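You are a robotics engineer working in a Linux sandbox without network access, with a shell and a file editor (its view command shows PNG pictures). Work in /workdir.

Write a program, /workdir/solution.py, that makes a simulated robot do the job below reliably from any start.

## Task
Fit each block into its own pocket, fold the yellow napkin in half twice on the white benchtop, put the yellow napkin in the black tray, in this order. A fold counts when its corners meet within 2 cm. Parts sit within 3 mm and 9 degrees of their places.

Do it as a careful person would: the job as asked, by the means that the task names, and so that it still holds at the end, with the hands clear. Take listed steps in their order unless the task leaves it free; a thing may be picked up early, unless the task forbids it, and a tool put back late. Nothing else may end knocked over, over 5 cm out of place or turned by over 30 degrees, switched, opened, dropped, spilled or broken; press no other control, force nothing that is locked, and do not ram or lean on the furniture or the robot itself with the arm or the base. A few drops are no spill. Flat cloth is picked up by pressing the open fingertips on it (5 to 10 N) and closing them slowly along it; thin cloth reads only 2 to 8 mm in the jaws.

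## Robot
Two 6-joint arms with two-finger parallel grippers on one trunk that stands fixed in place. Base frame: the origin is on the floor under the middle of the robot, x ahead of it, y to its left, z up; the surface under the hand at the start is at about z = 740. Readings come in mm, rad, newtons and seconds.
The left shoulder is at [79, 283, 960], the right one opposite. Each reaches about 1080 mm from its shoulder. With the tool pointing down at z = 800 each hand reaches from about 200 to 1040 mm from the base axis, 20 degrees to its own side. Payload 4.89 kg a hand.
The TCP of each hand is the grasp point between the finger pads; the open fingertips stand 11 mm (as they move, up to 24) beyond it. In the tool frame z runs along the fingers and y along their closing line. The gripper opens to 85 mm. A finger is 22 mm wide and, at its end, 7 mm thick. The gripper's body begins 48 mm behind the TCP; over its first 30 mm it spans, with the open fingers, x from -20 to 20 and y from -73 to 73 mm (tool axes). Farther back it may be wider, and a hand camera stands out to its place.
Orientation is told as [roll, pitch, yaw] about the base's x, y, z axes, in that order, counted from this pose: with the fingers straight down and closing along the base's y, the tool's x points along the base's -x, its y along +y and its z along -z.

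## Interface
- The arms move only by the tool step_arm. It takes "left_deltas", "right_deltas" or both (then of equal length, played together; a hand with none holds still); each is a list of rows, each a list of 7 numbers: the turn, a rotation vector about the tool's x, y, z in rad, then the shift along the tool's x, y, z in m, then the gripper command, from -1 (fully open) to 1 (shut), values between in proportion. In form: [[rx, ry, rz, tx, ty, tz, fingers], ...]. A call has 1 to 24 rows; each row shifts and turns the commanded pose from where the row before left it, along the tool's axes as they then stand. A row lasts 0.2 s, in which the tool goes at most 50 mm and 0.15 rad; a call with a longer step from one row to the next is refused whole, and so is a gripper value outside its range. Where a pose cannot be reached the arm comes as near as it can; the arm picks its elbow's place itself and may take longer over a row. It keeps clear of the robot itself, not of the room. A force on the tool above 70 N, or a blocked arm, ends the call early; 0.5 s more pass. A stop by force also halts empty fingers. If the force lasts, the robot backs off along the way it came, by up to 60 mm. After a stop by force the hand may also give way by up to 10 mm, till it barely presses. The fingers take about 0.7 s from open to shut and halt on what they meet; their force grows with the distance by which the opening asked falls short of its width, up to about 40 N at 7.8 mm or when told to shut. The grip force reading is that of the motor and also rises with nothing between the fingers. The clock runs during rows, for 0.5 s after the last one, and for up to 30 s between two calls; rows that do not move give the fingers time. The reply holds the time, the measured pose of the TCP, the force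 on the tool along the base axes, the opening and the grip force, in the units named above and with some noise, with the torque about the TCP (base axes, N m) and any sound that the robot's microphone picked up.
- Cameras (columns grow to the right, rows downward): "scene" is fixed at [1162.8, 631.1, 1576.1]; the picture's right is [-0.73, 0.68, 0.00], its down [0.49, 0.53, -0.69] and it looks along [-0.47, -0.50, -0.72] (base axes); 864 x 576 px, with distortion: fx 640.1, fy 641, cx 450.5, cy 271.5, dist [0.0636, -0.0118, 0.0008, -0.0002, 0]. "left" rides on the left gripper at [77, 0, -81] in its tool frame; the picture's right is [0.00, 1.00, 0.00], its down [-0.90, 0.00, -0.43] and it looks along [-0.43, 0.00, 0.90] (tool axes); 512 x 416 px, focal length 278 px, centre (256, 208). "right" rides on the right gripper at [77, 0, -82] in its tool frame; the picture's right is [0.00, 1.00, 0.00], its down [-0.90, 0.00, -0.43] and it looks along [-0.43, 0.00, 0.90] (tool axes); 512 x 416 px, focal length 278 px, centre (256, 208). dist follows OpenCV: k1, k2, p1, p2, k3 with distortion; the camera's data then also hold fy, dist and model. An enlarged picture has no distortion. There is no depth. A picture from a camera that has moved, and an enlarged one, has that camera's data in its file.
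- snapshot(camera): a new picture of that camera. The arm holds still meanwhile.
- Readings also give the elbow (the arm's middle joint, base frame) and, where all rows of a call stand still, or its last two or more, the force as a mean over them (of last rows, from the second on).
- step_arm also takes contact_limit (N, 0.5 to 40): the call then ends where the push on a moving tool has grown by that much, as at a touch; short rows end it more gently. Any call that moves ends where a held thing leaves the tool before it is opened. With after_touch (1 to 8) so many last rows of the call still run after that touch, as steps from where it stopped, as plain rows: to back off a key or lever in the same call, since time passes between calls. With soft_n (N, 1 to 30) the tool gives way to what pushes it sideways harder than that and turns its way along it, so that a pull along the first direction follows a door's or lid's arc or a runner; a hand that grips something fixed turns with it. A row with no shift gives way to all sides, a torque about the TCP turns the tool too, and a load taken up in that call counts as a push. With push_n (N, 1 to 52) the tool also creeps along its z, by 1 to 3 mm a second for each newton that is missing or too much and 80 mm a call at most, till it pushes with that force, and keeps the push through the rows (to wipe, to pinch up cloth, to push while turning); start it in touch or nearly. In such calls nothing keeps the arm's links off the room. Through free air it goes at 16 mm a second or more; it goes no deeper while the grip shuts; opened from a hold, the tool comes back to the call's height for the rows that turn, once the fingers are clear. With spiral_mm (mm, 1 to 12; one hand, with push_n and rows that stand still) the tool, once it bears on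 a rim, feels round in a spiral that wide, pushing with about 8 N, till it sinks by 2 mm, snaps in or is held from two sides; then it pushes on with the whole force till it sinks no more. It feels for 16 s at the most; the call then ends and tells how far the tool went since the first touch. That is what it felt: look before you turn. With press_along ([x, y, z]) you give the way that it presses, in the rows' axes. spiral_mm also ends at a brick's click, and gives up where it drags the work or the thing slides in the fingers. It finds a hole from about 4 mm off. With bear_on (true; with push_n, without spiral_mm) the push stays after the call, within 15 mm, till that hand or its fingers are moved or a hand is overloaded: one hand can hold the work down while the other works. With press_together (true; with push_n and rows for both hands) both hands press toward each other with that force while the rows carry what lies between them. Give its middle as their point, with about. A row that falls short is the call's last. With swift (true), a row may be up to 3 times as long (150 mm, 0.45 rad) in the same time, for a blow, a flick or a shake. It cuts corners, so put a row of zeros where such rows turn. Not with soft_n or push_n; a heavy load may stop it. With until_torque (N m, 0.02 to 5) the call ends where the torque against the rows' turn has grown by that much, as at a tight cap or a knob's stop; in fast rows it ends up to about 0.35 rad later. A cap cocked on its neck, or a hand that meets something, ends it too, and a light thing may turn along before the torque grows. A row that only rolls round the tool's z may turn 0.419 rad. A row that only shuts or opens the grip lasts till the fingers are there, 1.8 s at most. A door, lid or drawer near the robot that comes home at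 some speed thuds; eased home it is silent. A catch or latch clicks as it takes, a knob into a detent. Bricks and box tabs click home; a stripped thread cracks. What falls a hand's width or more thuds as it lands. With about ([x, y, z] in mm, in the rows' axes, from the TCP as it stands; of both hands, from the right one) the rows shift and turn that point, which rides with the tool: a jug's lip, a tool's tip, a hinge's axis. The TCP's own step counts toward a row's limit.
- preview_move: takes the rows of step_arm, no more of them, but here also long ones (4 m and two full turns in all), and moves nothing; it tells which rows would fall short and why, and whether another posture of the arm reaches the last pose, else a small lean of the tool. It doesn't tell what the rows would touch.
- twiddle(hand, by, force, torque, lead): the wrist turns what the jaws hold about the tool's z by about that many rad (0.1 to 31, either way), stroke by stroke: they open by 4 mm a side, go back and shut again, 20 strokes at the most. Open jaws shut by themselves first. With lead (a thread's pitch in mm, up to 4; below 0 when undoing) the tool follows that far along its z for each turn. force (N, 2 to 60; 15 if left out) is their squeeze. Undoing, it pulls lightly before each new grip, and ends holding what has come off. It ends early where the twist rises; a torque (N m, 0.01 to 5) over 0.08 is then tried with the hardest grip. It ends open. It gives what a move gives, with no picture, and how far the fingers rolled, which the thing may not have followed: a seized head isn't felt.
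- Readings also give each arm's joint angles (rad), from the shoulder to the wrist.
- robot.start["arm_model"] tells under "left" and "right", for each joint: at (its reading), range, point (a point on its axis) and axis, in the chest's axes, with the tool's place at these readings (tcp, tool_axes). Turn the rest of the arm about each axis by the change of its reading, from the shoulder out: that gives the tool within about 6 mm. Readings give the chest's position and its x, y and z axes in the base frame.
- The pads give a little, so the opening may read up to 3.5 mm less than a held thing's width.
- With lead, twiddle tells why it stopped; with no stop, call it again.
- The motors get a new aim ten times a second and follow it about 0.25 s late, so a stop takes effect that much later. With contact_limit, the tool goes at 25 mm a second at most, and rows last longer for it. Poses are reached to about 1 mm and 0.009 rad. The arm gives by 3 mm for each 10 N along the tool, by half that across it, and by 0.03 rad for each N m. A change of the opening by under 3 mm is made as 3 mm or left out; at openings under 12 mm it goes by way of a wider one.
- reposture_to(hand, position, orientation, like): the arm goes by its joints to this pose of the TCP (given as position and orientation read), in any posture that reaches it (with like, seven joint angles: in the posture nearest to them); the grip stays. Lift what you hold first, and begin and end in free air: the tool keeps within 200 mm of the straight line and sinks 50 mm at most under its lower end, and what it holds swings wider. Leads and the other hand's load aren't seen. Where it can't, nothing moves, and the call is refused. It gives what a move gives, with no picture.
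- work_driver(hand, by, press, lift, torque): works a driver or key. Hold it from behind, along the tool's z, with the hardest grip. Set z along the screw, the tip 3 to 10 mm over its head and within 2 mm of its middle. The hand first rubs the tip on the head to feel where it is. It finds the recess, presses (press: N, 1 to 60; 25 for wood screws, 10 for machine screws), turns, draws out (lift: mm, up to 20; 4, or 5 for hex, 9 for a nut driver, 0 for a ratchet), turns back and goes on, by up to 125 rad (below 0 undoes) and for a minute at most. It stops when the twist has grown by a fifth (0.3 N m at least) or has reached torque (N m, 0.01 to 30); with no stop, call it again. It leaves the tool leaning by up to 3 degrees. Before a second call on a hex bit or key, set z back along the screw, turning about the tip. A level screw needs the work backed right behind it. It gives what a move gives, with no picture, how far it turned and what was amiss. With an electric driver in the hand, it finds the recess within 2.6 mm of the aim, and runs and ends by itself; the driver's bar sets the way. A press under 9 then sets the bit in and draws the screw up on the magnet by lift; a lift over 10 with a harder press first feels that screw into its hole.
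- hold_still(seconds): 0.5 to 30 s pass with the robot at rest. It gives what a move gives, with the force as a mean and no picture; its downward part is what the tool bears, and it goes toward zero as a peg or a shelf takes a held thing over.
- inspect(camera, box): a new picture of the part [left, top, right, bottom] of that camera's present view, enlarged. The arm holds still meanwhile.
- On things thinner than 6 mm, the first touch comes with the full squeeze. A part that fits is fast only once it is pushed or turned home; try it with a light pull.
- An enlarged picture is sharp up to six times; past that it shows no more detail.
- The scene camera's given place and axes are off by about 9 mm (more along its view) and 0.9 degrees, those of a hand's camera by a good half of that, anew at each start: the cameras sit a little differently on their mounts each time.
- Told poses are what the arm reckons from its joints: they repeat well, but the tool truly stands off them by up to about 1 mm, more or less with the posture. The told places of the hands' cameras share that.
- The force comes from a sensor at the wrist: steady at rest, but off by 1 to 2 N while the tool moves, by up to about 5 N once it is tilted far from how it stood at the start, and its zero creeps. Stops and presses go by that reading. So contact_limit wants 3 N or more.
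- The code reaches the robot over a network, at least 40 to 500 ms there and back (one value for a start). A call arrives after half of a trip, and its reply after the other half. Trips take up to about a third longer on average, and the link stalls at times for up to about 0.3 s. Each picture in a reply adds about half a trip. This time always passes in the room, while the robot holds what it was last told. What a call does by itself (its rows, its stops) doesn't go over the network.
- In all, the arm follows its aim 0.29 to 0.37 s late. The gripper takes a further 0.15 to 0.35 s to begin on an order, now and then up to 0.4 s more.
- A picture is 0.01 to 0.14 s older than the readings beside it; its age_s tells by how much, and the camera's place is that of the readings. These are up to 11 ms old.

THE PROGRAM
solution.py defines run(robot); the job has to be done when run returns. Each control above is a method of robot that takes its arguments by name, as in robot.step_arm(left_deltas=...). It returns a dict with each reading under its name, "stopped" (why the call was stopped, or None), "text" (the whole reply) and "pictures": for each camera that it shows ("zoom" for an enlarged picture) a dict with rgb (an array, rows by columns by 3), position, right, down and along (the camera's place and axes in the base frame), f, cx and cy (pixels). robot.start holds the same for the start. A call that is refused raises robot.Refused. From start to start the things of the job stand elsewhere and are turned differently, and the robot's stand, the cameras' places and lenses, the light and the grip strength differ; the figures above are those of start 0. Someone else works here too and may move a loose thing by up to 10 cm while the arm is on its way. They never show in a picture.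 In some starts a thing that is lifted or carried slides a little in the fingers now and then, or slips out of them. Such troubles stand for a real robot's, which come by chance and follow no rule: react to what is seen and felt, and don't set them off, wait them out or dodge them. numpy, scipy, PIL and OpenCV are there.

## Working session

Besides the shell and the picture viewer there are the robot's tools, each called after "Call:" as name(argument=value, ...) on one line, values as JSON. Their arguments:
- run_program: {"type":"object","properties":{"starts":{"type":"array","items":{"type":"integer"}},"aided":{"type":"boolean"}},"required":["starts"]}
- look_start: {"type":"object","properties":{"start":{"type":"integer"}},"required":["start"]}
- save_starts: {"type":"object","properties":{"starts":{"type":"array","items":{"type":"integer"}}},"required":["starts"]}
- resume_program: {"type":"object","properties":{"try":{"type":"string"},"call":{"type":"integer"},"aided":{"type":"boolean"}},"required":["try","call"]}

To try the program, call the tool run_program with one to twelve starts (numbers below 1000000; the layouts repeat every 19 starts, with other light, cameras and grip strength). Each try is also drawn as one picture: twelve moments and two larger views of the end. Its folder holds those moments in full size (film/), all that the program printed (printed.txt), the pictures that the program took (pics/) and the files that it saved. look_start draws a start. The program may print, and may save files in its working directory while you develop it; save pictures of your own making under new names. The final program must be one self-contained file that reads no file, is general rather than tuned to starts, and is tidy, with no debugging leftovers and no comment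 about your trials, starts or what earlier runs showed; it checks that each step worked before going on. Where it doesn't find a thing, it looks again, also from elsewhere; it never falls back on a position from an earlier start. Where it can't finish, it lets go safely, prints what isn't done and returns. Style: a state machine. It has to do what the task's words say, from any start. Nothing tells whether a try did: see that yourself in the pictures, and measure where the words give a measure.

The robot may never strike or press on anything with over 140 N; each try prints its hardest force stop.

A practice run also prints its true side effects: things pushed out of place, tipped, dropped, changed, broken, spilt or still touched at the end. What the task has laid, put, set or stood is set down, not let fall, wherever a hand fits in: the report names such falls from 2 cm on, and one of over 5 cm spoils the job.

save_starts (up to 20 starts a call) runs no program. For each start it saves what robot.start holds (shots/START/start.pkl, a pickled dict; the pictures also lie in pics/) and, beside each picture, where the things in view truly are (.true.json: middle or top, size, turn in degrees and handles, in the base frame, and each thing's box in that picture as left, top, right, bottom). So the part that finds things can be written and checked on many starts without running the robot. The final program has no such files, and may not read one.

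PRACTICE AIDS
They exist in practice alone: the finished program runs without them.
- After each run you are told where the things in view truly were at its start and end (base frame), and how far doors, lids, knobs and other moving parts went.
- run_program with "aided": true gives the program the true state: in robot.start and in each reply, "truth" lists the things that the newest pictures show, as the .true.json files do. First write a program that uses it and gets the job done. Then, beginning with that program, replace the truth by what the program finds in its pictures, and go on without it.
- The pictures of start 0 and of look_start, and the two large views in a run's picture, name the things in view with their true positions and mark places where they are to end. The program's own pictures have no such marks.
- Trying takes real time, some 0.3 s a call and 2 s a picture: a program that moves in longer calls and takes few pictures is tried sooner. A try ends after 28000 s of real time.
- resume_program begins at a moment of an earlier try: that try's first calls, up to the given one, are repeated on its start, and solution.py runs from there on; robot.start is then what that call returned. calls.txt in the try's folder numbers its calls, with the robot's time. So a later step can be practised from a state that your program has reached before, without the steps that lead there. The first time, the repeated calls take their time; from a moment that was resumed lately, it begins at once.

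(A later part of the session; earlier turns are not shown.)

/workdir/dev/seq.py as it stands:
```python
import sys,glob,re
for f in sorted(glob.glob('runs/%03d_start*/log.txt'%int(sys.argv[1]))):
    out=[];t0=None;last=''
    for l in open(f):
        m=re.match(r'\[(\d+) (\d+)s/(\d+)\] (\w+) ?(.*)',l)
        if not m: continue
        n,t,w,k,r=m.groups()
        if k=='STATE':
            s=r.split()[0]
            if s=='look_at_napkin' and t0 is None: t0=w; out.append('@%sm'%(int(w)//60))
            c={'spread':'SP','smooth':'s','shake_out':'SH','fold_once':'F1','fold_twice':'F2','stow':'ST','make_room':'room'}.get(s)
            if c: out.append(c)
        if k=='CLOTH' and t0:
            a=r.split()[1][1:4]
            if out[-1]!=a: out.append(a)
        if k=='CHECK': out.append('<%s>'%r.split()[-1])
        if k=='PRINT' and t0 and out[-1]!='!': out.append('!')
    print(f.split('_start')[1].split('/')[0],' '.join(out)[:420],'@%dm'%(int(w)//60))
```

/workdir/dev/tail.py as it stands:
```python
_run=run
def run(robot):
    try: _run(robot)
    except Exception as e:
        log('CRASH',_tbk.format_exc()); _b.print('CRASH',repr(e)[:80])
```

```bash
cd /workdir && cat mk.sh && wc -l src/*.py && cat dev/hooks.py | head -80
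```

```text
#!/bin/bash
cd /workdir; cat src/p*.py dev/hooks.py "$@" dev/tail.py > solution.py; python3 -m py_compile solution.py && python3 dev/smoke.py
   513 src/p1_core.py
    78 src/p2_parts.py
   347 src/p3_sight.py
   129 src/p4_grips.py
   364 src/p5_napkin_sight.py
   221 src/p6_survey.py
   201 src/p7_blocks.py
   626 src/p8_napkin.py
   342 src/p9_job.py
  2821 total
# ---- dev hooks
import builtins as _b, traceback as _tbk, pickle as _pk, time as _time, os as _os
_LOG=open('log.txt','w'); _T0=_time.time(); _N=[0]; _TRUTH={}; _NOW=[0.0]
def log(*a):
    _b.print('[%d %.0fs/%.0f]'%(_N[0],_NOW[0],_time.time()-_T0),*[np.round(x,2).tolist() if isinstance(x,(np.ndarray,float,np.floating)) else x for x in a],file=_LOG,flush=True)
def _note(r):
    for t in r.get('truth',[]) or []: _TRUTH[t['name']]=t
_call=Rig.call
def _logged(self,control,**kw):
    _N[0]+=1
    r=_call(self,control,**kw); _note(r); _NOW[0]=r.get('t') or _NOW[0]
    if control not in('snapshot','inspect'):
        arms=[a for a in self.arms if a.name+'_deltas' in kw]
        extra=[l for l in r['text'].split('\n') if not l.startswith(('t:','left_','right_','chest','left joints','right joints'))]
        log(' ',control,max([len(v) for k,v in kw.items() if k.endswith('deltas')]+[0]),{k:v for k,v in kw.items() if not k.endswith('deltas')} or '',
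            *['%s p%s a%s f%s t%.2f w%.1f'%(a.name[0],a.pose.p.tolist(),tool_angles(a.pose).round(3).tolist(),a.force.round(1).tolist(),a.torque[0],a.opening) for a in arms],*[e[:200] for e in extra])
    else:
        name=list(r['pictures'])[0]; d=dict(r['pictures'][name]); 
        d['rgb']=cv2.imencode('.png',d['rgb'])[1]
        _os.makedirs('k',exist_ok=True)
        _pk.dump(dict(data=d,camera=kw['camera'],truth=r.get('truth'),reply={k:v for k,v in self.reply.items() if k not in('pictures','text','truth')},
                      fix={a.name:(a.fix.p,a.fix.R) for a in self.arms},mount={a.name:(a.mount.p,a.mount.R) for a in self.arms},tag=_TAG[0],tint=_SC[0].tints.get(kw['camera']) if _SC[0] else None),open('k/%03d.pkl'%_N[0],'wb'))
        log('  pic',kw['camera'],_TAG[0])
    return r
_TAG=['']
Rig.call=_logged
_init=Rig.__init__
def _init2(self,robot):
    _init(self,robot); _note(robot.start); log('begin',_time.strftime('%H:%M:%S'))
Rig.__init__=_init2
def print(*a): log('PRINT',*a)
def _tb(sh):
    t=_TRUTH.get(sh.name+' block')
    if not t: return None
    R=turn(np.radians(t['yaw'])); c=(sh.section.max(0)+sh.section.min(0))/2
    return Frame(np.array(t['centre'])-R@at_height(c,0),R)
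_SC=[None]
def _wrapstate(name):
    f=getattr(Job,name)
    def g(self):
        _SC[0]=self.scene; _TAG[0]=name; h=self.block_hand
        log('STATE',name,h.shape.name if h.shape and 'block' in name else '')
        r=f(self)
        if name=='choose_block' and r is State.TAKE_BLOCK: log('GRIP',h.shape.name,'pocket' if h.for_pocket else 'STAGE','w',h.grip.width,'cost',h.grip.cost,np.degrees(tool_angles(h.grip.hold)).round())
        if name=='find_blocks': log('FOUND',len(self.scene.seated),{s.name[:4]:(round(float(length(f.p-_tb(s).p)),1) if _tb(s) else '?') for s,f in self.scene.loose.items()})
        return r
    setattr(Job,name,g)
for _s in State:
    if hasattr(Job,_s.name.lower()): _wrapstate(_s.name.lower())
_ch=BlockHand.check_hold
def _ch2(self,p,c):
    e=self.held(); old=self.hold; _ch(self,p,c); t=_tb(self.shape)
    log('HOLD',self.shape.name,'CHANGED' if self.hold is not old else 'kept','now-exp',self.held().p-e.p,np.degrees(rotvec_of(self.held().R@e.R.T)).round(),'true-exp',(t.p-e.p) if t else '',_TRUTH.get(self.shape.name+' block',{}).get('tilt'))
BlockHand.check_hold=_ch2
_tr=Scene.track
def _tr2(self,shape,least):
    f=self.loose[shape]; r=_tr(self,shape,least); t=_tb(shape)
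    log('TRACK',shape.name,least,'LOST' if r is None else 'ok','true-last',(t.p-f.p) if t else '', 'true-seen',(t.p-r.p) if t and r else ''); return r
Scene.track=_tr2
def nap(): return _TRUTH['yellow napkin']
def own(): return np.array(nap()['own_corners'])
def lognap(tag):
    n=nap(); O=own(); log('NAP',tag,np.int32(O).tolist(),'open',n['lies_open'],'top',n['top_z'])
def gaps(tag):
    O=own(); D=length(O[:,None]-O); log('GAPS',tag,np.int32(D[np.triu_indices(4,1)]).tolist(),'MAX %.0f'%D.max(),np.int32(np.round(O[1:]-O[0])).tolist() if D.max()<80 else '')
_sn=Job.see_napkin
def _sn2(self,*a):
    s=_sn(self,*a); c=s.cloth; aided='yellow napkin' in _TRUTH
    if aided: lognap(_TAG[0])
    log('CLOTH area',c.area/340**2,'sides',np.int32(length(s.sides)),'misfit %.0f'%s.misfit,'hems',[(int(h.span),sum(h.cornered)) for h in c.hems[:4]])
    try:
        if c.area>0.7*340**2: log('LACKS',[np.int32(np.round(s.weave(k,5).lacks[:,0])).tolist() for k in range(4)],[bool(s.open_from(k)) for k in range(4)])
        if _TAG[0]=='check_half':
            log('MISMATCH %.1f'%s.mismatch(s.side_facing(self.hems_way)))
        if _TAG[0]=='check_tray': log('TRAY',np.int32(self.scene.tray.local(at_height(s.corners,740))[:,:2]).tolist(),np.int32(np.array(nap()['corners'])-[*_TRUTH['kit tray']['top'][:2],740]).tolist() if aided else '')
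    except Exception as e: log('ERR',repr(e))
    if _TAG[0].startswith(('check','stow','fold_tw','pat_d')):
        if aided: gaps(_TAG[0])
        O=own()[:,:2] if aided else s.corners
        if _TAG[0]=='check_half': O=s.corners
```

```bash
cd /workdir && cat src/p5_napkin_sight.py
```

```text
# ---------------------------------------------------------------- seeing the tray and the bench

TRAY_HALF = 120.0
TRAY_HEIGHT = 30.0
TRAY_FLOOR = 4.0
TRAY_OUTLINE = quad(TRAY_HALF, TRAY_HALF, TRAY_HALF)
TRAY_POINTS = np.vstack([at_height(np.linspace(a, b, 48), z) for z in (8, 19, TRAY_HEIGHT)
                         for a, b in zip(TRAY_OUTLINE, np.roll(TRAY_OUTLINE, -1, 0))])
TRAY = namedtuple("Solid", "corners")(np.vstack([at_height(TRAY_OUTLINE, TRAY_HEIGHT),
                                                 at_height(grown(TRAY_OUTLINE, -4), 0)]))


def spot_tray(picture, colours):
    """The frame at the middle of the tray's underside, from a dark square in a lighter surround; None if
    there is none in view."""
    dark = colours.bright < 0.42 * np.percentile(colours.bright, 95)
    layer = WORKSPACE.draw(picture, np.where(dark, 1, -1), BENCH_Z + 0.7 * TRAY_HEIGHT)
    offsets = Plan((-216, -216), (217, 217), WORKSPACE.cell).places
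    best = (1.4, None)
    for yaw in np.radians(np.arange(-45, 45, 3)):
        out = np.abs(offsets @ turn(yaw)[:2, :2]).max(-1) - TRAY_HALF
        inner, outer = (out <= 0) & (out > -60), (out > 0) & (out < 28)
        score = cv2.filter2D(layer, -1, inner / inner.sum() - outer / outer.sum(), borderType=cv2.BORDER_CONSTANT)
        if score.max() > best[0]:
            best = (score.max(), Frame(at_height(WORKSPACE.places.reshape(-1, 2)[score.argmax()], BENCH_Z), turn(yaw)))
    return best[1]


def track_tray(picture, colours, last, hidden=None):
    """The tray's exact frame, from where it last stood or else from a search of the picture."""
    for guess in (last, spot_tray(picture, colours)):
        if guess is not None:
            fit = fit_block(picture, TRAY, guess, on_level(8, 0.05), (12, 8, 5, 3), hidden)
            if fit.support > 0.5 and fit.error < 1.5:
                return fit.frame
    return None


def bench_edge(picture, colours, plan=WORKSPACE, axis=0):
    """The x (axis 0) or y (axis 1) at which the white benchtop begins in a plan; None if that is not in view."""
    bright, pale = (plan.draw(picture, image).swapaxes(0, axis)
                    for image in (colours.bright / np.percentile(colours.bright, 95), colours.bench()))
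    first = ((pale > 0.5) & (bright > 0.45)).argmax(0)
    before = bright[np.maximum(first - 5, 0), np.arange(len(first))]
    rows = first[(first > 5) & (before > 0) & (before < 0.3)]
    votes = np.convolve(np.bincount(rows, minlength=8), np.ones(7), "same")
    if votes.max() < min(75, len(first) / 2):
        return None
    return float(plan.low[axis] + plan.cell * (np.median(rows[np.abs(rows - votes.argmax()) <= 4]) - 0.5))


# ---------------------------------------------------------------- seeing the napkin

NAPKIN_SIDE = 340.0
NAPKIN_HUE = 46.0
PLAID_PITCH = 34.0
PLAID_STRIPE = 10.0
OUTLINE_STEP = 2.5
FLAT_SIDE = 335.0

Hem = namedtuple("Hem", "points span cornered")
Slack = namedtuple("Slack", "amount ends way")


def yellowness(colours):
    """Saturation in the napkin's hue; shading leaves it alone."""
    off = np.abs((colours.hue - NAPKIN_HUE + 180) % 360 - 180)
    lit = np.clip(colours.bright / np.percentile(colours.bright, 95) * (1 + 2 * colours.saturation) * 8 - 2.4, 0, 1)
    return np.float32(colours.saturation * lit * np.clip((17 + 0.9 / (colours.saturation + 0.01) - off) / 5, 0, 1))


def signed_area(polygon):
    return float((left_of(polygon) * np.roll(polygon, -1, 0)).sum() / 2)


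def resampled(loop, step):
    loop = np.vstack([loop, loop[:1]])
    run = np.r_[0, np.cumsum(length(np.diff(loop, axis=0)))]
    return np.column_stack([np.interp(np.arange(0, run[-1], step), run, c) for c in loop.T])


def stretches(flags):
    """The index ranges in which a closed chain of flags is set."""
    shift = int(np.argmin(flags))
    labels, count = ndimage.label(np.roll(flags, -shift))
    return [np.flatnonzero(labels == k + 1) + shift for k in range(count)]


def see_cloth(picture, colours, plan, excluded, layers):
    """The napkin in a picture, taken to lie so many layers thick; or None."""
    level = BENCH_Z + 1 + 2 * layers
    yellow = plan.draw(picture, yellowness(colours) * ~excluded, level)
    near = cv2.dilate(yellow, disc(4 / plan.cell))
    mask = morph(yellow > np.maximum(0.05, 0.3 * near), cv2.MORPH_CLOSE, 10 / plan.cell)
    for part in blobs(morph(mask, cv2.MORPH_OPEN, 2 / plan.cell), 6000 / plan.cell ** 2):
        if np.percentile(yellow[part], 85) > 0.3:
            return Cloth(plan, yellow, plan.draw(picture, colours.red, level), ndimage.binary_fill_holes(part))
    return None


def hangs_over(picture, ledge):
    """Whether a picture from beside a ledge shows cloth that hangs down in the shade below it."""
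    places = ledge.carry(box_corners((-7,), np.arange(-24, 25, 2), np.arange(-20, -10, 1.5)))
    red, green, blue = sample(cv2.GaussianBlur(np.float32(picture.rgb), (0, 0), 2), picture.pixels(places)).T
    return np.median((green - blue) / (red + green + 6)) > 0.185


class Cloth:
    """The napkin as a picture shows it from above: its outline (anticlockwise), area and free hems.
    The plaid shows in `yellow` and the shading in `red`, which is zero where the picture shows nothing."""

    def __init__(self, plan, yellow, red, mask):
        self.plan, self.yellow, self.red, self.mask = plan, yellow, red, mask
        contour = max(cv2.findContours(np.uint8(mask), cv2.RETR_EXTERNAL, cv2.CHAIN_APPROX_NONE)[0], key=len)
        loop = ndimage.gaussian_filter1d(plan.place(contour[:, 0]), 1.5, axis=0, mode="wrap")
        self.outline = resampled(loop if signed_area(loop) > 0 else loop[::-1], OUTLINE_STEP)
        self.area = signed_area(self.outline)
        self.middle = (self.outline.min(0) + self.outline.max(0)) / 2
        self.whole = bool(plan.read(plan.room(red > 0), self.outline).min() > 4 + plan.cell)
        self.depth = plan.room(mask)
        self.hems = self.find_hems()

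    def bends(self, reach):
        """The angle by which the outline turns at each point, over so many points either way."""
        before = self.outline - np.roll(self.outline, reach, 0)
        after = np.roll(self.outline, -reach, 0) - self.outline
        return np.arctan2((left_of(before) * after).sum(1), (before * after).sum(1))

    def furrows(self):
        """The area of the dark lines that flaps and pleats draw on the cloth."""
        dark = self.red < 0.8 * cv2.morphologyEx(self.red, cv2.MORPH_CLOSE, disc(10 / self.plan.cell))
        return (dark & (self.depth > 20)).sum() * self.plan.cell ** 2

    def hem_scores(self):
        """How well the plaid inside each point of the outline matches that of a hem, for the hems that
        end in a yellow band and for those that end in a pale one."""
        reach = int(0.5 * PLAID_PITCH / OUTLINE_STEP)
        chain = np.stack([np.roll(self.outline, -k, 0) for k in range(-reach, reach + 1)], 1)
        tangent = unit(chain[:, -1] - chain[:, 0])
        depths = np.arange(4.0, 46.0, 1.5)
        along = np.linspace(-0.5, 0.5, 12, endpoint=False) * PLAID_PITCH
        grid = (chain.mean(1)[:, None, None] + depths[:, None, None] * left_of(tangent)[:, None, None]
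                + along[:, None] * tangent[:, None, None])
        profile = self.plan.read(self.yellow, grid).mean(2)
        inside = self.plan.read(self.mask, grid).mean((1, 2)) > 0.93
        swing = profile.std(1) / np.maximum(profile.mean(1), 0.05)
        profile = unit(profile - profile.mean(1, keepdims=True))
        scores = []
        for stripe_at in (PLAID_PITCH - PLAID_STRIPE / 2, PLAID_STRIPE / 2):
            each = []
            for shift in (-2.5, 0, 2.5):
                off = np.abs((depths - stripe_at - shift + PLAID_PITCH / 2) % PLAID_PITCH - PLAID_PITCH / 2)
                template = np.clip((off - PLAID_STRIPE / 2) / 5, -0.5, 0.5)
                each.append(profile @ unit(template - template.mean()))
            scores.append(np.max(each, 0) * inside * np.clip(swing / 0.22, 0, 1))
        return scores

    def find_hems(self):
        hems = []
        count = len(self.outline)
        for score in self.hem_scores():
            good = (ndimage.median_filter(score, 5, mode="wrap") > 0.75) & (np.abs(self.bends(7)) < 0.6)
            for run in stretches(good):
                if len(run) * OUTLINE_STEP >= 25:
                    (first, starts), (last, ends) = self.hem_end(run[::-1]), self.hem_end(run)
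                    points = self.outline[np.arange(first, last + 1) % count]
                    hems.append(Hem(points, OUTLINE_STEP * (len(points) - 1), (starts, ends)))
        return sorted(hems, key=lambda hem: -hem.span)

    def hem_end(self, run):
        """Follows a hem on for as long as it keeps straight; tells where it ends, and whether in a corner."""
        count, way = len(self.outline), int(np.sign(run[-1] - run[0]))
        last = self.outline[run[-min(len(run), 16):] % count]
        tangent = unit(last[-1] - last[0])
        inward = way * left_of(tangent)
        end = run[-1]
        while abs(end - run[-1]) < 14 and abs((self.outline[(end + way) % count] - last.mean(0)) @ inward) < 3.5:
            end += way
        onward = unit(self.outline[(end + 14 * way) % count] - self.outline[(end + 2 * way) % count])
        return end, bool(onward @ inward > 0.93)

    def rectangle(self):
        """The corners (anticlockwise) of the four-sided figure that runs along most of the outline."""
        corners = cv2.boxPoints(cv2.minAreaRect(np.float32(self.outline))).astype(float)
        corners = corners if signed_area(corners) > 0 else corners[::-1]
        for tolerance in (25, 10, 5):
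            lines = []
            for a, b in zip(corners, np.roll(corners, -1, 0)):
                along, off = (self.outline - a) @ unit(b - a), (self.outline - a) @ left_of(unit(b - a))
                near = (np.abs(off) < tolerance) & (along > 10) & (along < length(b - a) - 10)
                if near.sum() < 10:
                    return corners
                vx, vy, x, y = cv2.fitLine(np.float32(self.outline[near]), cv2.DIST_HUBER, 0, 0.01, 0.01).ravel()
                lines.append(np.cross((x, y, 1), (x + vx, y + vy, 1)))
            meets = np.cross(np.roll(lines, 1, 0), lines)
            corners = meets[:, :2] / meets[:, 2:]
        return corners

    def misfit(self, corners):
        """How far the outline strays from a figure at the worst, and how far it keeps from its corners."""
        return max(np.abs(outside_by(corners, self.outline)).max(),
                   length(self.outline[:, None] - corners).min(0).max() / 1.4)

    def rim(self, point, way):
        """The last place on the cloth along a line through a point; the point itself if the line misses the cloth."""
        line = point + np.arange(-1.5 * NAPKIN_SIDE, 1.5 * NAPKIN_SIDE, 0.5)[:, None] * way
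        on_cloth = line[self.plan.read(self.mask, line) > 0.5]
        return on_cloth[-1] if len(on_cloth) else point

    def end(self, point, way):
        """The middle of the edge at which a folded napkin ends along a way from a point."""
        for _ in range(2):
            across, inside = left_of(way), self.rim(point, way) - 30 * way
            point = (self.rim(inside, across) + self.rim(inside, -across)) / 2
            rims = np.array([self.rim(point + offset * across, way) for offset in (-64, -48, -32, 32, 48, 64)])
            way = left_of(unit(rims[:3].mean(0) - rims[3:].mean(0)))
        return rims.mean(0)

    def plaid_drift(self, places, way):
        """How far along a way the stripes that cross it drift from the first of some places to the last."""
        run = np.linspace(-1.5, 1.5, 41) * PLAID_PITCH
        band = np.linspace(-0.5, 0.5, 12, endpoint=False)[:, None] * PLAID_PITCH * left_of(way)
        profiles = self.plan.read(self.yellow, places[:, None, None] + run[:, None, None] * way + band).mean(2)
        window = np.hanning(len(run))
        profiles = profiles - (profiles @ window)[:, None] / window.sum()
        phase = np.unwrap(np.angle(profiles @ (window * np.exp(2j * np.pi * run / PLAID_PITCH))))
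        return (phase[-1] - phase[0]) * PLAID_PITCH / (2 * np.pi)

    def thread(self, point, way):
        """Places on a line from rim to rim, and the length of cloth up to each from the middle of a pale stripe."""
        start = self.rim(point, -way)
        run = np.arange(0, max(length(self.rim(point, way) - start), 2.0))
        places = start + run[:, None] * way
        band = np.linspace(-0.5, 0.5, 12, endpoint=False)[:, None] * PLAID_PITCH * left_of(way)
        profile = self.plan.read(self.yellow, places[:, None] + band).mean(1)
        wave = (ndimage.uniform_filter1d(profile, int(PLAID_PITCH)) - profile) * np.exp(-2j * np.pi * run / PLAID_PITCH)
        phase = np.unwrap(np.angle(ndimage.gaussian_filter1d(wave, 16, mode="constant")))
        trusted = np.clip(run, min(45, run[-1] / 2), max(run[-1] - 45, run[-1] / 2))
        return places, run + PLAID_PITCH * np.interp(trusted, run, phase) / (2 * np.pi)


class Weave:
    """Parallel lines across the napkin, with the length of cloth from the hem at their
    start to each of their places, as the plaid tells it. Of two opposite hems one is pale. `lacks` is
    the cloth that is missing at each line's start and end."""

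    def __init__(self, cloth, points, way):
        self.places, counts = zip(*(cloth.thread(point, way) for point in points))
        readings = []
        for pale in (True, False):
            lengths = [count + (0.5 if pale else -0.5) * PLAID_STRIPE for count in counts]
            lengths = [own - PLAID_PITCH * np.floor((own[0] + 8) / PLAID_PITCH) for own in lengths]
            lacks = np.array([(own[0], NAPKIN_SIDE - own[-1]) for own in lengths])
            readings.append((np.abs(lacks[:, 0] - 1).sum(), lengths, lacks))
        _, self.lengths, self.lacks = min(readings, key=lambda reading: reading[0])

    def place(self, line, cloth_length):
        return self.places[line][np.abs(self.lengths[line] - cloth_length).argmin()]


class Sheet:
    """The napkin as a four-sided figure; side k runs anticlockwise from corner k."""

    def __init__(self, cloth):
        self.cloth = cloth
        self.corners = cloth.rectangle()
        self.sides = np.roll(self.corners, -1, 0) - self.corners
        self.middle = self.corners.mean(0)
        self.misfit = cloth.misfit(self.corners)

    def way(self, side):
        return unit(self.sides[side % 4] - self.sides[(side + 2) % 4])

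    def outward(self, side):
        return -left_of(self.way(side))

    def side_facing(self, direction):
        return max(range(4), key=lambda side: self.outward(side) @ direction)

    def end(self, direction):
        """The frame at the middle of the edge that faces most nearly in a direction, with its x pointing outward."""
        way = self.outward(self.side_facing(direction))
        near, far = (self.cloth.end(self.middle, sign * way) for sign in (-1, 1))
        return Frame(at_height(far, BENCH_Z), turn(heading(far - near)))

    def mismatch(self, hems):
        """By how much the corners of a halved napkin miss each other. The hidden half mirrors the one on top,
        so that is twice as much as the plaid slants against the crease; `hems` is the side opposite to it."""
        along = -unit(self.sides[(hems + 2) % 4])
        across = left_of(along)
        band = self.middle + np.linspace(62, -62, 4)[:, None] * across
        slid = np.mean([self.cloth.plaid_drift(band + run * along, along) for run in (-112, 112)])
        turned = self.cloth.plaid_drift(self.middle + 25 * across + np.linspace(-145, 145, 6)[:, None] * along, across)
        return 2 * np.hypot(slid * NAPKIN_SIDE / 2 / 124, turned * NAPKIN_SIDE / 290)

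    def measures(self, along, across, tolerance, side=0, skew=0.12):
        """Whether the figure is a rectangle of this size."""
        sides = np.roll(self.sides, -side, 0)
        square = np.abs((unit(sides) * np.roll(unit(sides), 1, 0)).sum(1)).max() < skew
        return square and (np.abs(length(sides).reshape(2, 2) - (along, across)) < tolerance).all()

    def tips(self):
        """The corners, each with the way that leads out of it."""
        return [(corner, unit(corner - self.middle)) for corner in self.corners]

    def pale_hems(self):
        """Which sides of the open napkin end in a pale stripe; of two opposite hems one does."""
        runs = np.linspace(0.1, 0.9, 60)[:, None]
        bands = [corner + runs * side + 6 * left_of(unit(side)) for corner, side in zip(self.corners, self.sides)]
        shades = self.cloth.plan.read(self.cloth.yellow, np.array(bands)).mean(1)
        return shades < np.roll(shades, 2)

    def dog_ears(self):
        """The tips that the cloth does not fill. The one between the two pale hems always looks a little blunt."""
        pale = self.pale_hems()
        misses = length(self.cloth.outline[:, None] - self.corners).min(0)
        return [tip for k, tip in enumerate(self.tips()) if misses[k] > (15 if pale[k] and pale[k - 1] else 8.5)]

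    def setback(self, side, pale):
        """How far the top layer's corner stands back from the rim at the corner where a side starts. The plaid
        tells that, given whether its hems at that side and at the one before are pale."""
        corner, inward = self.corners[side], unit([-self.sides[side - 1], self.sides[side]])
        counts = [self.cloth.thread(corner + 30 * inward.sum(0), way)[1][0] for way in inward]
        return length(np.maximum((6 - np.array(counts) - (pale - 0.5) * PLAID_STRIPE) % PLAID_PITCH - 6, 0))

    def nearly_flat(self):
        """Whether no more than pleats or flaps at its edges keep the napkin from lying open."""
        return (self.cloth.area > 0.66 * NAPKIN_SIDE ** 2 and self.misfit < 28 and self.measures(292, 292, 58, skew=0.2)
                and any(hem.span > 200 and any(hem.cornered) for hem in self.cloth.hems))

    def weave(self, side, lines):
        """Lines that run along a side, from near it to near the opposite one."""
        first, last = (self.corners[k % 4] + self.sides[k % 4] / 2 for k in (side, side + 2))
        inset = 24 * unit(last - first)
        return Weave(self.cloth, np.linspace(first + inset, last - inset, lines), self.way(side))

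    def open_from(self, side):
        """The weave along a side if the napkin lies smooth from the hem at that side's start to beyond
        its middle, and no more than a pleat's worth is missing at the far end; else None."""
        if not self.measures(NAPKIN_SIDE - 40, NAPKIN_SIDE - 6, (50, 22), side):
            return None
        along, across = self.weave(side, 5), self.weave(side - 1, 7).lacks[:5]
        smooth = np.abs(along.lacks[:, 0]).max() < 12 and np.abs(np.median(along.lacks[:, 0])) < 6
        return along if smooth and np.abs(across).max() < 12 and along.lacks[:, 1].max() < 95 else None

    def slacks(self):
        """By how much each edge, and each diagonal, is shorter than on a flat napkin, with places at its ends."""
        edges, diagonals = [], []
        for corner, side in zip(self.corners, self.sides):
            way = unit(side)
            a, b = (self.cloth.rim(corner + side / 2 + 20 * left_of(way), end * way) for end in (-1, 1))
            edges.append(Slack(FLAT_SIDE - length(b - a), np.array([a + 14 * way, b - 14 * way]), way))
        lines = self.corners[2:] - self.corners[:2]
        for corner, line, other in zip(self.corners, lines, lines[::-1]):
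            inset = 35 * unit(line)
            ends = np.array([corner + inset, corner + line - inset])
            diagonals.append(Slack((length(other) - length(line)) / np.sqrt(2), ends, unit(line)))
        return edges, diagonals

    def fold_ends(self, weave):
        """Places just inside the two ends of the line across a weave that has half of the cloth before it."""
        ends = [weave.place(line, NAPKIN_SIDE / 2) for line in (0, -1)]
        out = unit(ends[0] - ends[1])
        return [self.cloth.rim(end, way) - 17 * way for end, way in zip(ends, (out, -out))]
```

```bash
cd /workdir && sed -n 330,626p src/p8_napkin.py
```

```text
        """Draw the hands away from the cloth, by a shift and back along their fingers, and lift them."""
        clear = {arm: arm.pose.backed(back).shifted(shift) for arm in self.holds}
        paths = {arm: [pose, pose.raised(100 - shift[2])] for arm, pose in clear.items()}
        self.let_go_at = {arm: tip_of(arm)[:2] for arm in self.holds}
        self.holds = {}
        if self.rig.move(paths, step=(10, 35)):
            self.rig.go(paths, step=(10, 35))

    # Carrying

    def station(self):
        a, b = (tip_of(arm) for arm in self.rig.arms)
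        return station_at(a, b, (a[2] + b[2]) / 2 - BENCH_Z)

    def paths(self, stations):
        poses = [self.poses(station) for station in stations]
        return {arm: [pose[arm] for pose in poses] for arm in self.holds}

    def carry(self, stations, step=20):
        self.rig.go(self.paths(stations), step)
        self.check_held()

    def hang(self, here, start):
        stations = lift_to(here, start)
        self.carry([here._replace(height=max(here.height, 0) + 20), stations[0]], step=(10, 20))
        self.carry(stations[1:], step=25)

    def draw_taut(self, station, most):
        """Move the hands apart, to some distance at the most, till the cloth pulls; gives their distance."""
        def pull():
            return (self.rig.left.force - self.rig.right.force)[:2] @ towards(station.line) / 2

        slack = pull()
        for _ in range(3):
            stopped = self.rig.move(self.paths([station._replace(span=most)]), 5, contact_limit=3.5)
            self.check_held()
            if not stopped or pull() - slack > 1.0:
                break
        return self.station().span

    # The steps

    def plan_spread(self, pairs, turn_over):
        """The best grasp for spreading, its stations, the way in which they trail the cloth, and the most
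        cloth that can be between the hands. Unless the napkin is to be turned over, a whole hem should trail
        on the side on which it lay, or else it ends up curled over."""
        left, right = self.rig.arms
        lane, _ = self.lane()
        choices = []
        for pair, way, kept in product(pairs, (AWAY, TOWARD), (True, False)):
            ends = np.array([pair.first, pair.second])
            inset = HEM_INSET if pair.whole and kept else PINCH_INSET
            along = unit(pair.second - pair.first)
            ends += (inset - PINCH_INSET) * left_of(along) + 5 * np.array([along, -along])
            places = dict(zip((right, left) if (way == AWAY) == kept else (left, right), ends))
            merit = pair.merit + 20 * (way == AWAY) + kept * (-300 if turn_over else 60 if pair.whole else 10)
            run_ups = ((0, 105), (25, 40)) if way == TOWARD else ((0, 105),)
            choices += [(merit - cost, places, inset, way, run_up, pair.whole) for cost, run_up in run_ups]
        for _, places, inset, way, run_up, whole in sorted(choices, key=lambda choice: -choice[0])[:300]:
            middle = lane + (way * (NAPKIN_SIDE / 2 - inset - 9) - 9, 0)
            end = Station(middle, ACROSS, NAPKIN_SIDE - 2 * PINCH_INSET, inset + 10)
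            stations = self.trail(end, NAPKIN_SIDE - inset, way, run_up)
            narrow = max(length(places[left] - places[right]), 170)
            first = stations[0]
            checked = [first._replace(span=narrow), first, end._replace(span=narrow), end._replace(height=5)]
            grasp = self.plan_grasp(places, checked, SPREAD_OPENING, (0, 0.4, -0.4, 0.8, -0.8), ANY_LEAN)
            if grasp:
                return grasp, stations, way, NAPKIN_SIDE + (-32 if whole else 10)
        return None

    def spread(self, grasp, stations, way, most):
        """Take the napkin by two places, draw it taut between them, and trail it on to the bench."""
        self.pinch(grasp, PINCH_FORCE)
        here = self.station()
        over_bench = stations[0]._replace(middle=np.maximum(stations[0].middle, (self.scene.front + 90, -np.inf)))
        self.hang(here._replace(span=here.span - 10), over_bench)
        span = min(self.draw_taut(over_bench, most) - 8, stations[0].span + 4)
        stations = [station._replace(span=span) for station in stations]
        self.carry(stations)
        self.lay_hem(stations[-1], way)

    def plan_tug(self, ends, by):
        """A grasp with which one hand holds the cloth down at one of two places while the other draws
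        the other place away from it, the last one if there is room; and that other hand. Or None."""
        plans = []
        for backward, puller, reach in product((0, 1), self.rig.arms, (1.0, 0.6)):
            anchor, place = ends[::-1] if backward else ends
            way = unit(place - anchor)
            end = place + by * way
            cramped = min(self.scene.inland(end), self.room_at(end[None], 0)[0]) < 20
            places = {puller: place, self.rig.other(puller): place + max(reach * length(place - anchor), 150) * -way}
            left, right = (places[arm] + (arm is puller) * by * way for arm in self.rig.arms)
            stations = [station_at(left, right, 99), station_at(left, right)]
            grasp = self.plan_grasp(places, stations, 0.0, (0, 0.8, -0.8, 1.57, -1.57), ANY_LEAN)
            if grasp:
                cost = grasp.cost + abs(grasp.holds[puller].pitch) + 3 * (1 - reach) + 2 * backward + 5 * cramped
                plans.append((cost, grasp, puller))
        return min(plans, key=lambda plan: plan[0])[1:] if plans else None

    def tug(self, grasp, puller, by):
        """Smooth the cloth between the two hands' shut fingers."""
        rig, holder = self.rig, self.rig.other(puller)
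        way = at_height(unit(grasp.places[puller] - grasp.places[holder]), 0)
        poses = self.approach(grasp)
        self.touch_down(poses)
        rig.play({holder: [holder.still()] * 3}, push_n=14, bear_on=True, press_along=straight_down(holder.pose))
        count = int(by / 6) + 2
        rows = [puller.still()] * 3 + [puller.row(puller.pose, puller.pose.shifted(way * by / count))] * count
        rig.play({puller: rows + [puller.still()]}, push_n=9, press_along=straight_down(puller.pose))
        self.withdraw(25 * UP)

    def iron(self, corner, out, level=0.0, press=True):
        """Brush a corner of the cloth outward with the shut fingertips, and press its tip flat."""
        rig, obstacles = self.rig, self.scene.obstacles()
        tip = at_height(corner - 4 * out, BENCH_Z + level)
        choices = [(arm, arm.leaning_out(tips_at(tip, level, heading(out) + quarters * np.pi / 2, 0), tip))
                   for arm, quarters in product(rig.arms, (1, -1))]
        choices = [(arm, pose) for arm, pose in choices
                   if arm.reaches(pose, pose.raised(70)) and hand_room(pose.raised(5), 0, obstacles, True) > 3]
        if choices:
            arm, pose = min(choices, key=lambda choice: choice[1].lean + 0.1 * abs(choice[0].posture(choice[1]).twist)
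                            + length(choice[0].base - tip) / 1000)
            inside, arm.order = pose.shifted(at_height(-30 * out, 0)), 0
            rig.travel(arm, inside.raised(70))
            self.holds = {arm: Hold(0.0, 0.0)}
            rig.go({arm: [inside.raised(25), inside.raised(6), pose.raised(6)]}, step=(20, 8, 6))
            if press:
                self.touch_down({arm: pose})
                rig.play({arm: [arm.still()] * 4}, push_n=12, press_along=straight_down(arm.pose))
            self.withdraw(20 * UP)

    def halving_stations(self, span):
        """Stations that lay the hanging halves down with their hems near the bench's front edge."""
        drop = (NAPKIN_SIDE - FOLD_OPENING) / 2 + 5
        end = np.array([self.scene.front + FRONT_MARGIN + 12 + drop, self.lane()[0][1]])
        return self.trail(Station(end, ACROSS, span, 12, -0.45), drop, AWAY)

    def plan_fold(self, first, second):
        """A grasp at the two ends of the first fold, for the left and the right hand, or None."""
        stations = self.halving_stations(length(first - second))
        places = dict(zip(self.rig.arms, (first, second)))
        return self.plan_grasp(places, [stations[0], stations[-1]], FOLD_OPENING, (0,), FOLD_LEANS)

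    def fold(self, grasp):
        """Lift the napkin by the line of the fold so that its halves hang together, and trail it down."""
        self.pinch(grasp, FOLD_FORCE)
        here = self.station()
        start = self.halving_stations(here.span)[0]
        self.hang(here, start)
        self.carry(self.halving_stations(self.draw_taut(start, NAPKIN_SIDE - 22) - 4), step=15)
        self.rig.set_fingers({arm: 22 for arm in self.holds})
        self.withdraw(np.array([FOLD_OPENING / 2, 0, 6]))

    def slide(self, place, stops):
        """Press on the folded napkin at a place and slide it through some stops (x, y and the angle turned so far)."""
        arm, stops, angle = self.rig.right, np.array([(*place, 0), *stops]), stops[-1][2]
        grasp = Grasp(0.0, {arm: place}, np.copysign(np.pi / 2, angle) - angle, {arm: Hold(0.0, 0.0)}, SLIDE_OPENING)
        pressing = self.press(self.approach(grasp), 9)
        poses = [arm.pose]
        for a, b in zip(stops, stops[1:]):
            count = int(max(length((b - a)[:2]) / 8, abs((b - a)[2]) / 0.09)) + 2
            poses += [Frame(arm.pose.p + at_height(SLIDE_LAG * (step[:2] - place), 0),
                            turn(SLIDE_LAG * step[2]) @ arm.pose.R) for step in np.linspace(a, b, count)[1:]]
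        self.rig.play({arm: [arm.row(a, b) for a, b in zip(poses, poses[1:])] + [arm.still()]}, **pressing)
        self.withdraw(20 * UP)

    def find_ledge(self, y, depth):
        """A frame on the bench's edge, with its x pointing inland, at which a folded napkin of some depth can be taken:
        at the front, or, if the robot's stand leaves no room for that, at the side beyond the tray."""
        scene = self.scene
        if scene.side is None:
            middles = np.array([(scene.front + depth / 2, y + aside) for aside in (0, 40, -40, 80, -80, 120)])
            roomy = middles[self.room_at(middles, (depth / 2 + 15, NAPKIN_SIDE / 4)) > 15]
            for pitch, (_, y) in product(EDGE_PITCHES, roomy):
                ledge = Frame((scene.front, y, BENCH_Z))
                if self.edge_hold(ledge, (pitch,)):
                    return ledge
            scene.find_side()
        return Frame((scene.tray.p[0] + BEHIND_TRAY, scene.side, BENCH_Z), turn(np.pi / 2))

    def slide_to(self, ledge, far, depth):
        """Slide a folded napkin of some depth, given the frame of its far end, till its near end overhangs
        a ledge; gives the angle turned."""
        place, goal = far.carry((-depth / 2, 0, 0))[:2], ledge.carry((depth / 2 - self.overhangs[depth], 0, 0))[:2]
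        angle, stops = wrap(ledge.yaw - far.yaw), []
        if depth == HALF_LENGTH and abs(angle) > 0.3:
            stops = [(*stop, turned) for stop, turned in zip(self.turning_leg(place, far.yaw, angle), (0, angle))]
        if ledge.yaw and goal[0] - place[0] > 50:
            past_tray = self.scene.tray.p[1] + TRAY_HALF + depth / 2 + 20
            stops += [(x, past_tray, angle) for x in (place[0], goal[0])]
        self.slide(place, stops + [(*goal, angle)])
        return angle

    def fold_over(self, ledge, far):
        """Take the halved napkin's overhanging end near its loose corners and roll it over on to the far end. A low
        start keeps the corners from flopping back, and a higher finish keeps the upper half from dragging the lower.
        False if a layer was missed."""
        arm, line = self.rig.right, far @ Frame((0, TOWARD_CORNER[HALF_LENGTH], 0))
        near = ledge.local(line.carry((-HALF_LENGTH, 0, 0)))
        hold = self.take_edge(ledge @ Frame((0, near[1], 0)), HALF_LENGTH, least=1.0)
        if hold is None:
            return False
        pitch, twist = hold
        path = [(-283, 35, min(pitch, 0.5)), (-263, 50, 0.1), (-228, 50, -0.3), (-178, 45, -0.45), (-123, 58, -0.45),
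                (-78, 70, -0.45), (-42, 62, -0.45), (-18, 40, -0.45), (-2, 18, -0.45)]
        poses = [pitched(line, run + near[0] + 2, height, lean, twist) for run, height, lean in path]
        self.rig.go({arm: [arm.leaning_out(pose, pose.backed(-tip_reach(0)).p) for pose in poses]}, step=10, rest=1)
        self.check_held(least=1.0)
        self.let_edge_go(5 * far.R[:, 0])
        return True

    def stow(self, ledge, far):
        """Take all layers of the folded napkin at their overhanging hems, and trail it down in the tray.
        The grip is close to the loose corners so that they cannot flop, and the napkin hangs from it on a slant.
        Gives the way that those hems face in the tray, or None if a layer was missed."""
        rig, arm, half = self.rig, self.rig.right, QUARTER_SIDE / 2
        grip = np.array([self.overhangs[QUARTER_SIDE] - half, TOWARD_CORNER[QUARTER_SIDE], 0])
        slant = (half, -half, 0) - grip
        here = ledge @ Frame((0, ledge.local(far.carry((-QUARTER_SIDE, grip[1], 0)))[1], 0))
        hold = self.take_edge(here, QUARTER_SIDE, least=2.0)
        if hold is None:
            return None

        def along_slant(origin, path):
            return [pitched(origin @ Frame(share * slant), 0, height, lean, hold[1]) for share, height, lean in path]

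        rig.go({arm: along_slant(here, [(0.06, 80, 0.55), (0.4, 245, 0.3)])}, step=12)
        for quarters in (0, 1, -1, 2):
            lined_up = self.scene.tray @ Frame((0, 0, 0), turn(ledge.yaw + quarters * np.pi / 2))
            poses = along_slant(lined_up @ Frame(grip),
                                [(1.03, 245, 0.3), (0.98, 205, 0.3), (0.66, 157, 0.45), (0.22, 62, 0.6), (0, 20, 0.6)])
            if rig.allows(arm, poses + [poses[-1].backed(30)]):
                rig.go({arm: poses[:2]}, step=20, rest=2)
                self.check_held(least=2.0)
                rig.go({arm: poses[2:]}, step=10, rest=1)
                self.let_edge_go()
                return -lined_up.R[:2, 0]
        raise Trouble("the right hand cannot lay the napkin in the tray")

    def shift_tray(self, by):
        """Draw the tray sideways with the shut fingers against the inside of its wall."""
        rig, arm, tray = self.rig, self.rig.right, self.scene.tray
        side = np.sign(by)
        start = tips_at(tray.p[:2] + (0, side * (TRAY_HALF - 32)), TRAY_FLOOR + 8, 0, 0)
        arm.order = 0
        rig.travel(arm, start.raised(45))
        if rig.move({arm: [start]}, step=5, contact_limit=5):
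            rig.go({arm: [arm.pose.raised(60)]})
            raise Trouble("the fingers met something over the tray")
        end = start.shifted((0, by + side * 19, 0))
        rig.go({arm: [end, end.shifted((0, -side * 10, 0)), end.shifted((0, -side * 10, 110))]}, step=(5, 10, 35))
        self.scene.tray = tray.shifted((0, by, 0))

    def lone_trail(self, arm):
        """Stations along a diagonal of the lane for cloth that hangs from one hand."""
        middle, half = self.lane()[0], np.array([130.0, arm.side * 130.0])
        path = (1, 470), (1, 430), (-0.6, 70), (-0.9, 40)
        return [Station(middle + share * half, ACROSS, 0, height) for share, height in path]

    def lay_from_one_hand(self, arm):
        """Let the napkin hang from one hand, and trail it on to the bench."""
        stations, tip = self.lone_trail(arm), tip_of(arm)
        self.carry([Station(tip[:2], ACROSS, 0, max(260, tip[2] - BENCH_Z))] + stations, step=25)
        self.lay_hem(stations[-1], TOWARD)

    def shake_out(self, places):
        """Lift the napkin by the first of some places that a hand can pinch, so that it falls open."""
        for place, arm in product(places, self.rig.arms[::-1]):
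            stations = self.lone_trail(arm)[::3]
            swings = 0, 0.8, -0.8, 1.57
            options = self.hold_options(arm, place, ACROSS, stations, SPREAD_OPENING, swings, ANY_LEAN[:5])
            if options:
                cost, hold, _ = min(options, key=lambda option: option[0])
                self.rig.park(self.rig.other(arm))
                self.pinch(Grasp(cost, {arm: place}, ACROSS, {arm: hold}, SPREAD_OPENING), PINCH_FORCE)
                self.lay_from_one_hand(arm)
                return
        raise Trouble("no place of the napkin can be pinched")

    def put_down(self):
        """Set down whatever cloth the hands still hold, and lift them."""
        rig = self.rig
        holding = [arm for arm in self.holds if 0.2 < arm.opening < 14]
        if holding and tip_of(holding[0])[2] > BENCH_Z + 60:
            arm, other = holding[0], rig.other(holding[0])
            if other in self.holds:
                rig.set_fingers({other: SPREAD_OPENING})
                rig.go({other: [other.pose.raised(40).shifted((0, other.side * 80, 0))]})
                rig.park(other)
            yaw, pitch, _ = tool_angles(arm.pose)
            self.holds = {arm: Hold(yaw - ACROSS, pitch)}
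            self.lay_from_one_hand(arm)
        elif self.holds:
            rig.set_fingers({arm: max(arm.opening, SPREAD_OPENING) for arm in self.holds})
            self.withdraw(0 * UP, back=35)
```

```bash
cd /workdir && python3 dev/seq.py 95 | cut -c1-1200; cat dev/res_136.py dev/b1.py; cat dev/smoke.py; nproc; uptime
```

```text
152 @5m .26 room .26 SP .86 s .92 s .94 s .94 SP .82 s .81 s SP .88 SP .77 s .85 s .9 s .93 s .94 s .95 F1 .48 <14> F2 .46 .23 <4> ST .22 .24 <8> SH .46 room .46 SP .68 SP .76 s .88 s .93 s .94 s .94 F1 .48 <14> F2 .46 ! SH .3 SP .28 SP .36 SP .74 s .76 SP .74 s .74 ! @56m
153  @1m
154 @5m .27 room .27 SP .67 SP .64 SP .69 s .69 SP .61 SP .71 s .75 SP .8 SP .78 s .87 s .9 s .9 s .92 s .94 s .94 F1 .47 <11> F2 .46 .23 <0> SH .33 SP .41 SP .71 s .71 SP .82 s .89 s .93 s .95 s .94 F1 .46 <15> SP .38 SP .81 s SP ! .8 s .83 s .91 s .89 s .9 s .89 s SP .76 s .81 s .89 s .9 s ! @60m
155 @6m .29 SP .3 SP .44 SP .65 SP .76 s .89 s .91 s .92 s .94 s .94 SP .82 s .83 s .82 s SP .78 s .92 s .94 s .94 F1 .47 <14> F2 .46 .23 <7> ST .22 <10> SH .46 SP .66 SP .74 s .74 SP .81 s .93 s .94 s .95 F1 .48 <10> F2 .46 .23 <8> ST .22 .23 <9> ! @53m
157 @6m .27 SP .31 SP .29 SP .75 SP .41 SP ! .27 SP .71 SP .75 s .79 s .88 s .88 s .91 s .91 F1 .48 <6> F2 .39 F2 .43 .23 <8> ST .21 ST .2 .28 <11> SH .28 SP .27 SP .55 SP .36 SP .5 ! @57m
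158 @5m .24 room .24 SP .44 SP .79 s .82 s .83 s SP .78 s .9 s .93 s .95 s .96 s .95 F1 .48 <4> F2 .46 .23 <5> SH .22 SP .55 SP ! .57 SP .64 SP .79 s .82 s .81 s .8 SP .32 SP .28 SP .39 SP .79 s SP .77 SP .74 s .83 s .91 s .92 s .94 s .94 F1 .48 <12> ! @57m
160 @6m .26 SP .6 SP .28 SP .57 SP .53 SH .23 SP .57 SP .29 SP .33 SP .41 SH .26 SP .35 SP .58 SP .66 s SP .75 s .75 SP .73 s SP .3 SP .48 SP .64 SP .34 SP .5 ! @58m
161 @6m .32 SP .8 s .82 s .82 s .82 SP ! .81 s .82 s .83 s .86 s SP .79 s .92 s .93 s .93 s .94 F1 .48 <11> F2 .46 .23 <3> ST .22 <28> SH .34 SP .44 SP .4 SP .36 SP .44 SH .37 SP ! .37 SP ! .37 SP .39 SP .7 s .83 s .88 s .9 s .92 s .92 s .93 s .93 F1 .48 <11> F2 .46 .23 <7> ST .22 .21 .22 <10> ! @65m
163 @6m .25 SP .4 SP .69 SP .64 SP .82 SP .75 s .8 s .8 SP ! .8 s .86 s .92 s .92 s .93 s .92 s .93 s SP .76 s .87 s .94 s .94 F1 .48 <9> F2 .46 .23 <7> ST .22 ! SH .36 SP .34 SP .3 SP .77 s .89 s .91 s .92 s .93 s .94 s .94 F1 .47 <8> F2 .45 .23 <4> ST .22 <9> ! @56m
165 @5m .27 room .27 SP .32 SP .24 SP .26 SP .38 SH .53 SP .35 SP .22 SP .32 SP .63 SP .66 SP .75 SP .76 s .77 SP .84 s .85 s .85 s .85 s SP .79 s .9 s .9 s .91 s SP .75 s .76 SP .78 s .89 s .94 s .95 s .95 F1 .48 <4> F2 .46 .23 <6> ST .22 ! @58m
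166  @9m
170 @6m .25 SP .73 SP .79 s .79 s SP .79 s .9 s .95 s .96 s .96 F1 .48 <10> F2 .46 .23 <0> ST .22 <4> SH .19 SP .21 SP ! .22 SP .61 SP .79 s .87 s .91 s .93 s .93 F1 .48 <8> F2 .46 .24 <4> ST .23 ! SH ! .2 SP .39 SP .81 s .81 s SP .76 s .77 SP .81 s .93 s .95 s .95 F1 .48 <8> F2 .46 .23 <3> ! @64m
_D={'model': {'left': {'at': [-0.05044, 0.30491, 0.0, 1.62455, 1.92894, 1.57115, -0.04835], 'range': [[-2.96706, 2.96706], [-1.65806, 1.95477], [0.0, 0.0], [0.03491, 2.86234], [-1.15192, 4.76475], [-2.96706, 2.96706], [-3.05433, 3.05433]], 'point': [[60.0, 420.0, 0.0], [67.0, 282.2, 0.0], [67.0, 282.2, 0.0], [187.8, 419.4, 405.4], [554.4, 437.9, 267.7], [560.8, 311.1, 267.7], [660.6, 316.1, 167.7]], 'axis': [[0.0, 0.0, -1.0], [-0.0504, 0.9987, 0.0], [0.0, 0.0, 0.0], [-0.0504, 0.9987, 0.0], [0.0504, -0.9987, 0.0], [0.9987, 0.0504, -0.0007], [0.0007, -0.0003, 1.0]], 'slides': [False, False, False, False, False, False, False], 'tcp': [660.5, 316.2, 25.6], 'tool_axes': [[-1.0, -0.002, 0.0007], [-0.002, 1.0, 0.0003], [-0.0007, 0.0003, -1.0]]}, 'right': {'at': [-0.05498, 0.07086, 0.0, 1.80013, 1.87082, 1.57062, -0.05428], 'range': [[-2.96706, 2.96706], [-1.65806, 1.95477], [0.0, 0.0], [0.03491, 2.86234], [-1.15192, 4.76475], [-2.96706, 2.96706], [-3.05433, 3.05433]], 'point': [[60.0, -420.0, 0.0], [67.6, -282.2, 0.0], [67.6, -282.2, 0.0], [90.5, -414.7, 423.9], [464.4, -435.2, 308.0], [471.3, -308.4, 308.0], [571.2, -313.9, 208.0]], 'axis': [[0.0, 0.0, 1.0], [0.0549, 0.9985, 0.0], [0.0, 0.0, 0.0], [0.0549, 0.9985, 0.0], [-0.0549, -0.9985, 0.0], [-0.9985, 0.0549, 0.0002], [-0.0002, 0.0003, -1.0]], 'slides': [False, False, False, False, False, False, False], 'tcp': [571.1, -313.8, 65.9], 'tool_axes': [[-1.0, 0.0006, 0.0002], [0.0006, 1.0, 0.0003], [-0.0002, 0.0003, -1.0]]}}, 'chest':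 [0.1, 0.1, 959.9], 'fix': [[-1.0383368475141557, -1.188976368844002, -2.2624652668300747], [[0.9999369902964945, -0.005342930254698952, -0.00987261531114273], [0.005359089884581546, 0.999984342159164, 0.0016110841421615551], [0.009863852817097537, -0.0016638908610757115, 0.9999499666857363]]], 'tints': {'scene': [1.0426008968609866, 1.0037593984962405, 0.9540000000000001], 'left': [1.0524590163934426, 1.015748031496063, 0.9313725490196079]}, 'board': [728.0, 159.0, 175.0], 'tray': [670.0, -485.0]}
def resumed(robot):
    _pk.dump(_D,open('shim.pkl','wb'))
    class P:
        Refused=robot.Refused
        def __getattr__(s,n): return getattr(robot,n)
    p=P(); r=dict(robot.hold_still(seconds=0.5)); pics={}
    for c in ('left','right','scene'):
        q=robot.snapshot(camera=c); pics[c]=q['pictures'][c]; _note(q)
    r.update(arm_model=_D['model'],pictures=pics); r['chest position']=_D['chest']; p.start=r
    job=Job(p); S=job.scene; job.rig.left.fix=Frame(*_D['fix']); S.tints.update({k:np.array(v) for k,v in _D['tints'].items()})
    S.board=Frame([*_D['board'][:2],760],turn(np.radians(_D['board'][2]))); S.tray=Frame([*_D['tray'],740]); S.front=473.0; S.seated=set(SHAPES)
    _SC[0]=S; return job
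def run(robot):
    resumed(robot).run(State.CHECK_QUARTER)
LIMIT=3400; SECONDS_ALLOWED=3950.0
def _aided(): return 'yellow napkin' in _TRUTH
def _mx():
    if not _aided(): return -1
    O=own(); return length(O[:,None]-O).max()
def _half():
    if not _aided(): return -1
    O=own(); return min(max(length(O[0]-O[1]),length(O[2]-O[3])),max(length(O[0]-O[3]),length(O[1]-O[2])))
def _sb(j):
    try: return 'fur %.0f setback %.0f'%(j.sheet.cloth.furrows(),j.sheet.setback(j.sheet.side_facing(j.hems_way),j.pale_on_top))
    except Exception as e: return repr(e)
_c1,_c2,_c3=Job.check_half,Job.check_quarter,Job.check_tray
def c1(self):
    r=_c1(self); log('CHECK half',r.name,'%.0f'%_half()); return r
def c2(self):
    r=_c2(self); log('CHECK quarter',r.name,'%.0f'%_mx(),_sb(self)); return r
def c3(self):
    r=_c3(self); log('CHECK tray',r.name,'%.0f'%_mx(),_sb(self))
    if _aided() and r is State.FIND_BLOCKS and _time.time()-_T0<LIMIT-1100:
        log('AGAIN'); self.stowed=False; return State.SHAKE_OUT
    return r
Job.check_half,Job.check_quarter,Job.check_tray=c1,c2,c3
def _lim(name):
    f=getattr(Job,name)
    def g(self):
        if _aided() and _time.time()-_T0>LIMIT: log('TIME'); VISITS_ALLOWED[State.LOOK_AT_NAPKIN]=0; return State.LOOK_AT_NAPKIN
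        return f(self)
    setattr(Job,name,g)
_lim('spread'); _lim('shake_out')
# crude offline smoke test: kinematic robot that always returns the start pictures
import pickle,runpy,os,numpy as np,tempfile
from scipy.spatial.transform import Rotation as Ro
S=pickle.load(open('/workdir/shots/3/start.pkl','rb')); os.chdir(tempfile.mkdtemp())
import json; TR=json.load(open('/workdir/shots/3/pics/000_scene.true.json'))['things']
class Stop(BaseException): pass
class Robot:
    class Refused(Exception): pass
    start=S; n=0
    def __init__(s): s.r={k:v for k,v in S.items() if k!='pictures'}; s.r.update(stopped=None,text='')
    def tick(s):
        s.n+=1
        if s.n>12: raise Stop
    def step_arm(s,**kw):
        s.tick()
        for a in('left','right'):
            D=np.diag([-1.,1,-1]); R=Ro.from_euler('xyz',s.r[a+'_orientation']).as_matrix()@D; p=np.array(s.r[a+'_position'],float)
            for row in kw.get(a+'_deltas',[]): p=p+R@np.array(row[3:6])*1000; R=R@Ro.from_rotvec(row[:3]).as_matrix()
            s.r[a+'_position']=p.tolist(); s.r[a+'_orientation']=Ro.from_matrix(R@D).as_euler('xyz').tolist()
        return dict(s.r)
    def hold_still(s,seconds): return dict(s.r)
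    def snapshot(s,camera): s.tick(); return dict(pictures={camera:S['pictures'][camera]},text='',stopped=None,truth=TR)
    def inspect(s,camera,box): s.tick(); return dict(pictures={'zoom':S['pictures'][camera]},text='',stopped=None,truth=TR)
G=runpy.run_path("/workdir/solution.py")
try: G["run"](Robot())
except Stop: print('smoke ok')
if os.path.exists('log.txt') and 'CRASH' in open('log.txt').read(): print(open('log.txt').read()[-500:])
2
 09:46:03 up 21:15,  0 users,  load average: 0.09, 0.11, 0.15
```

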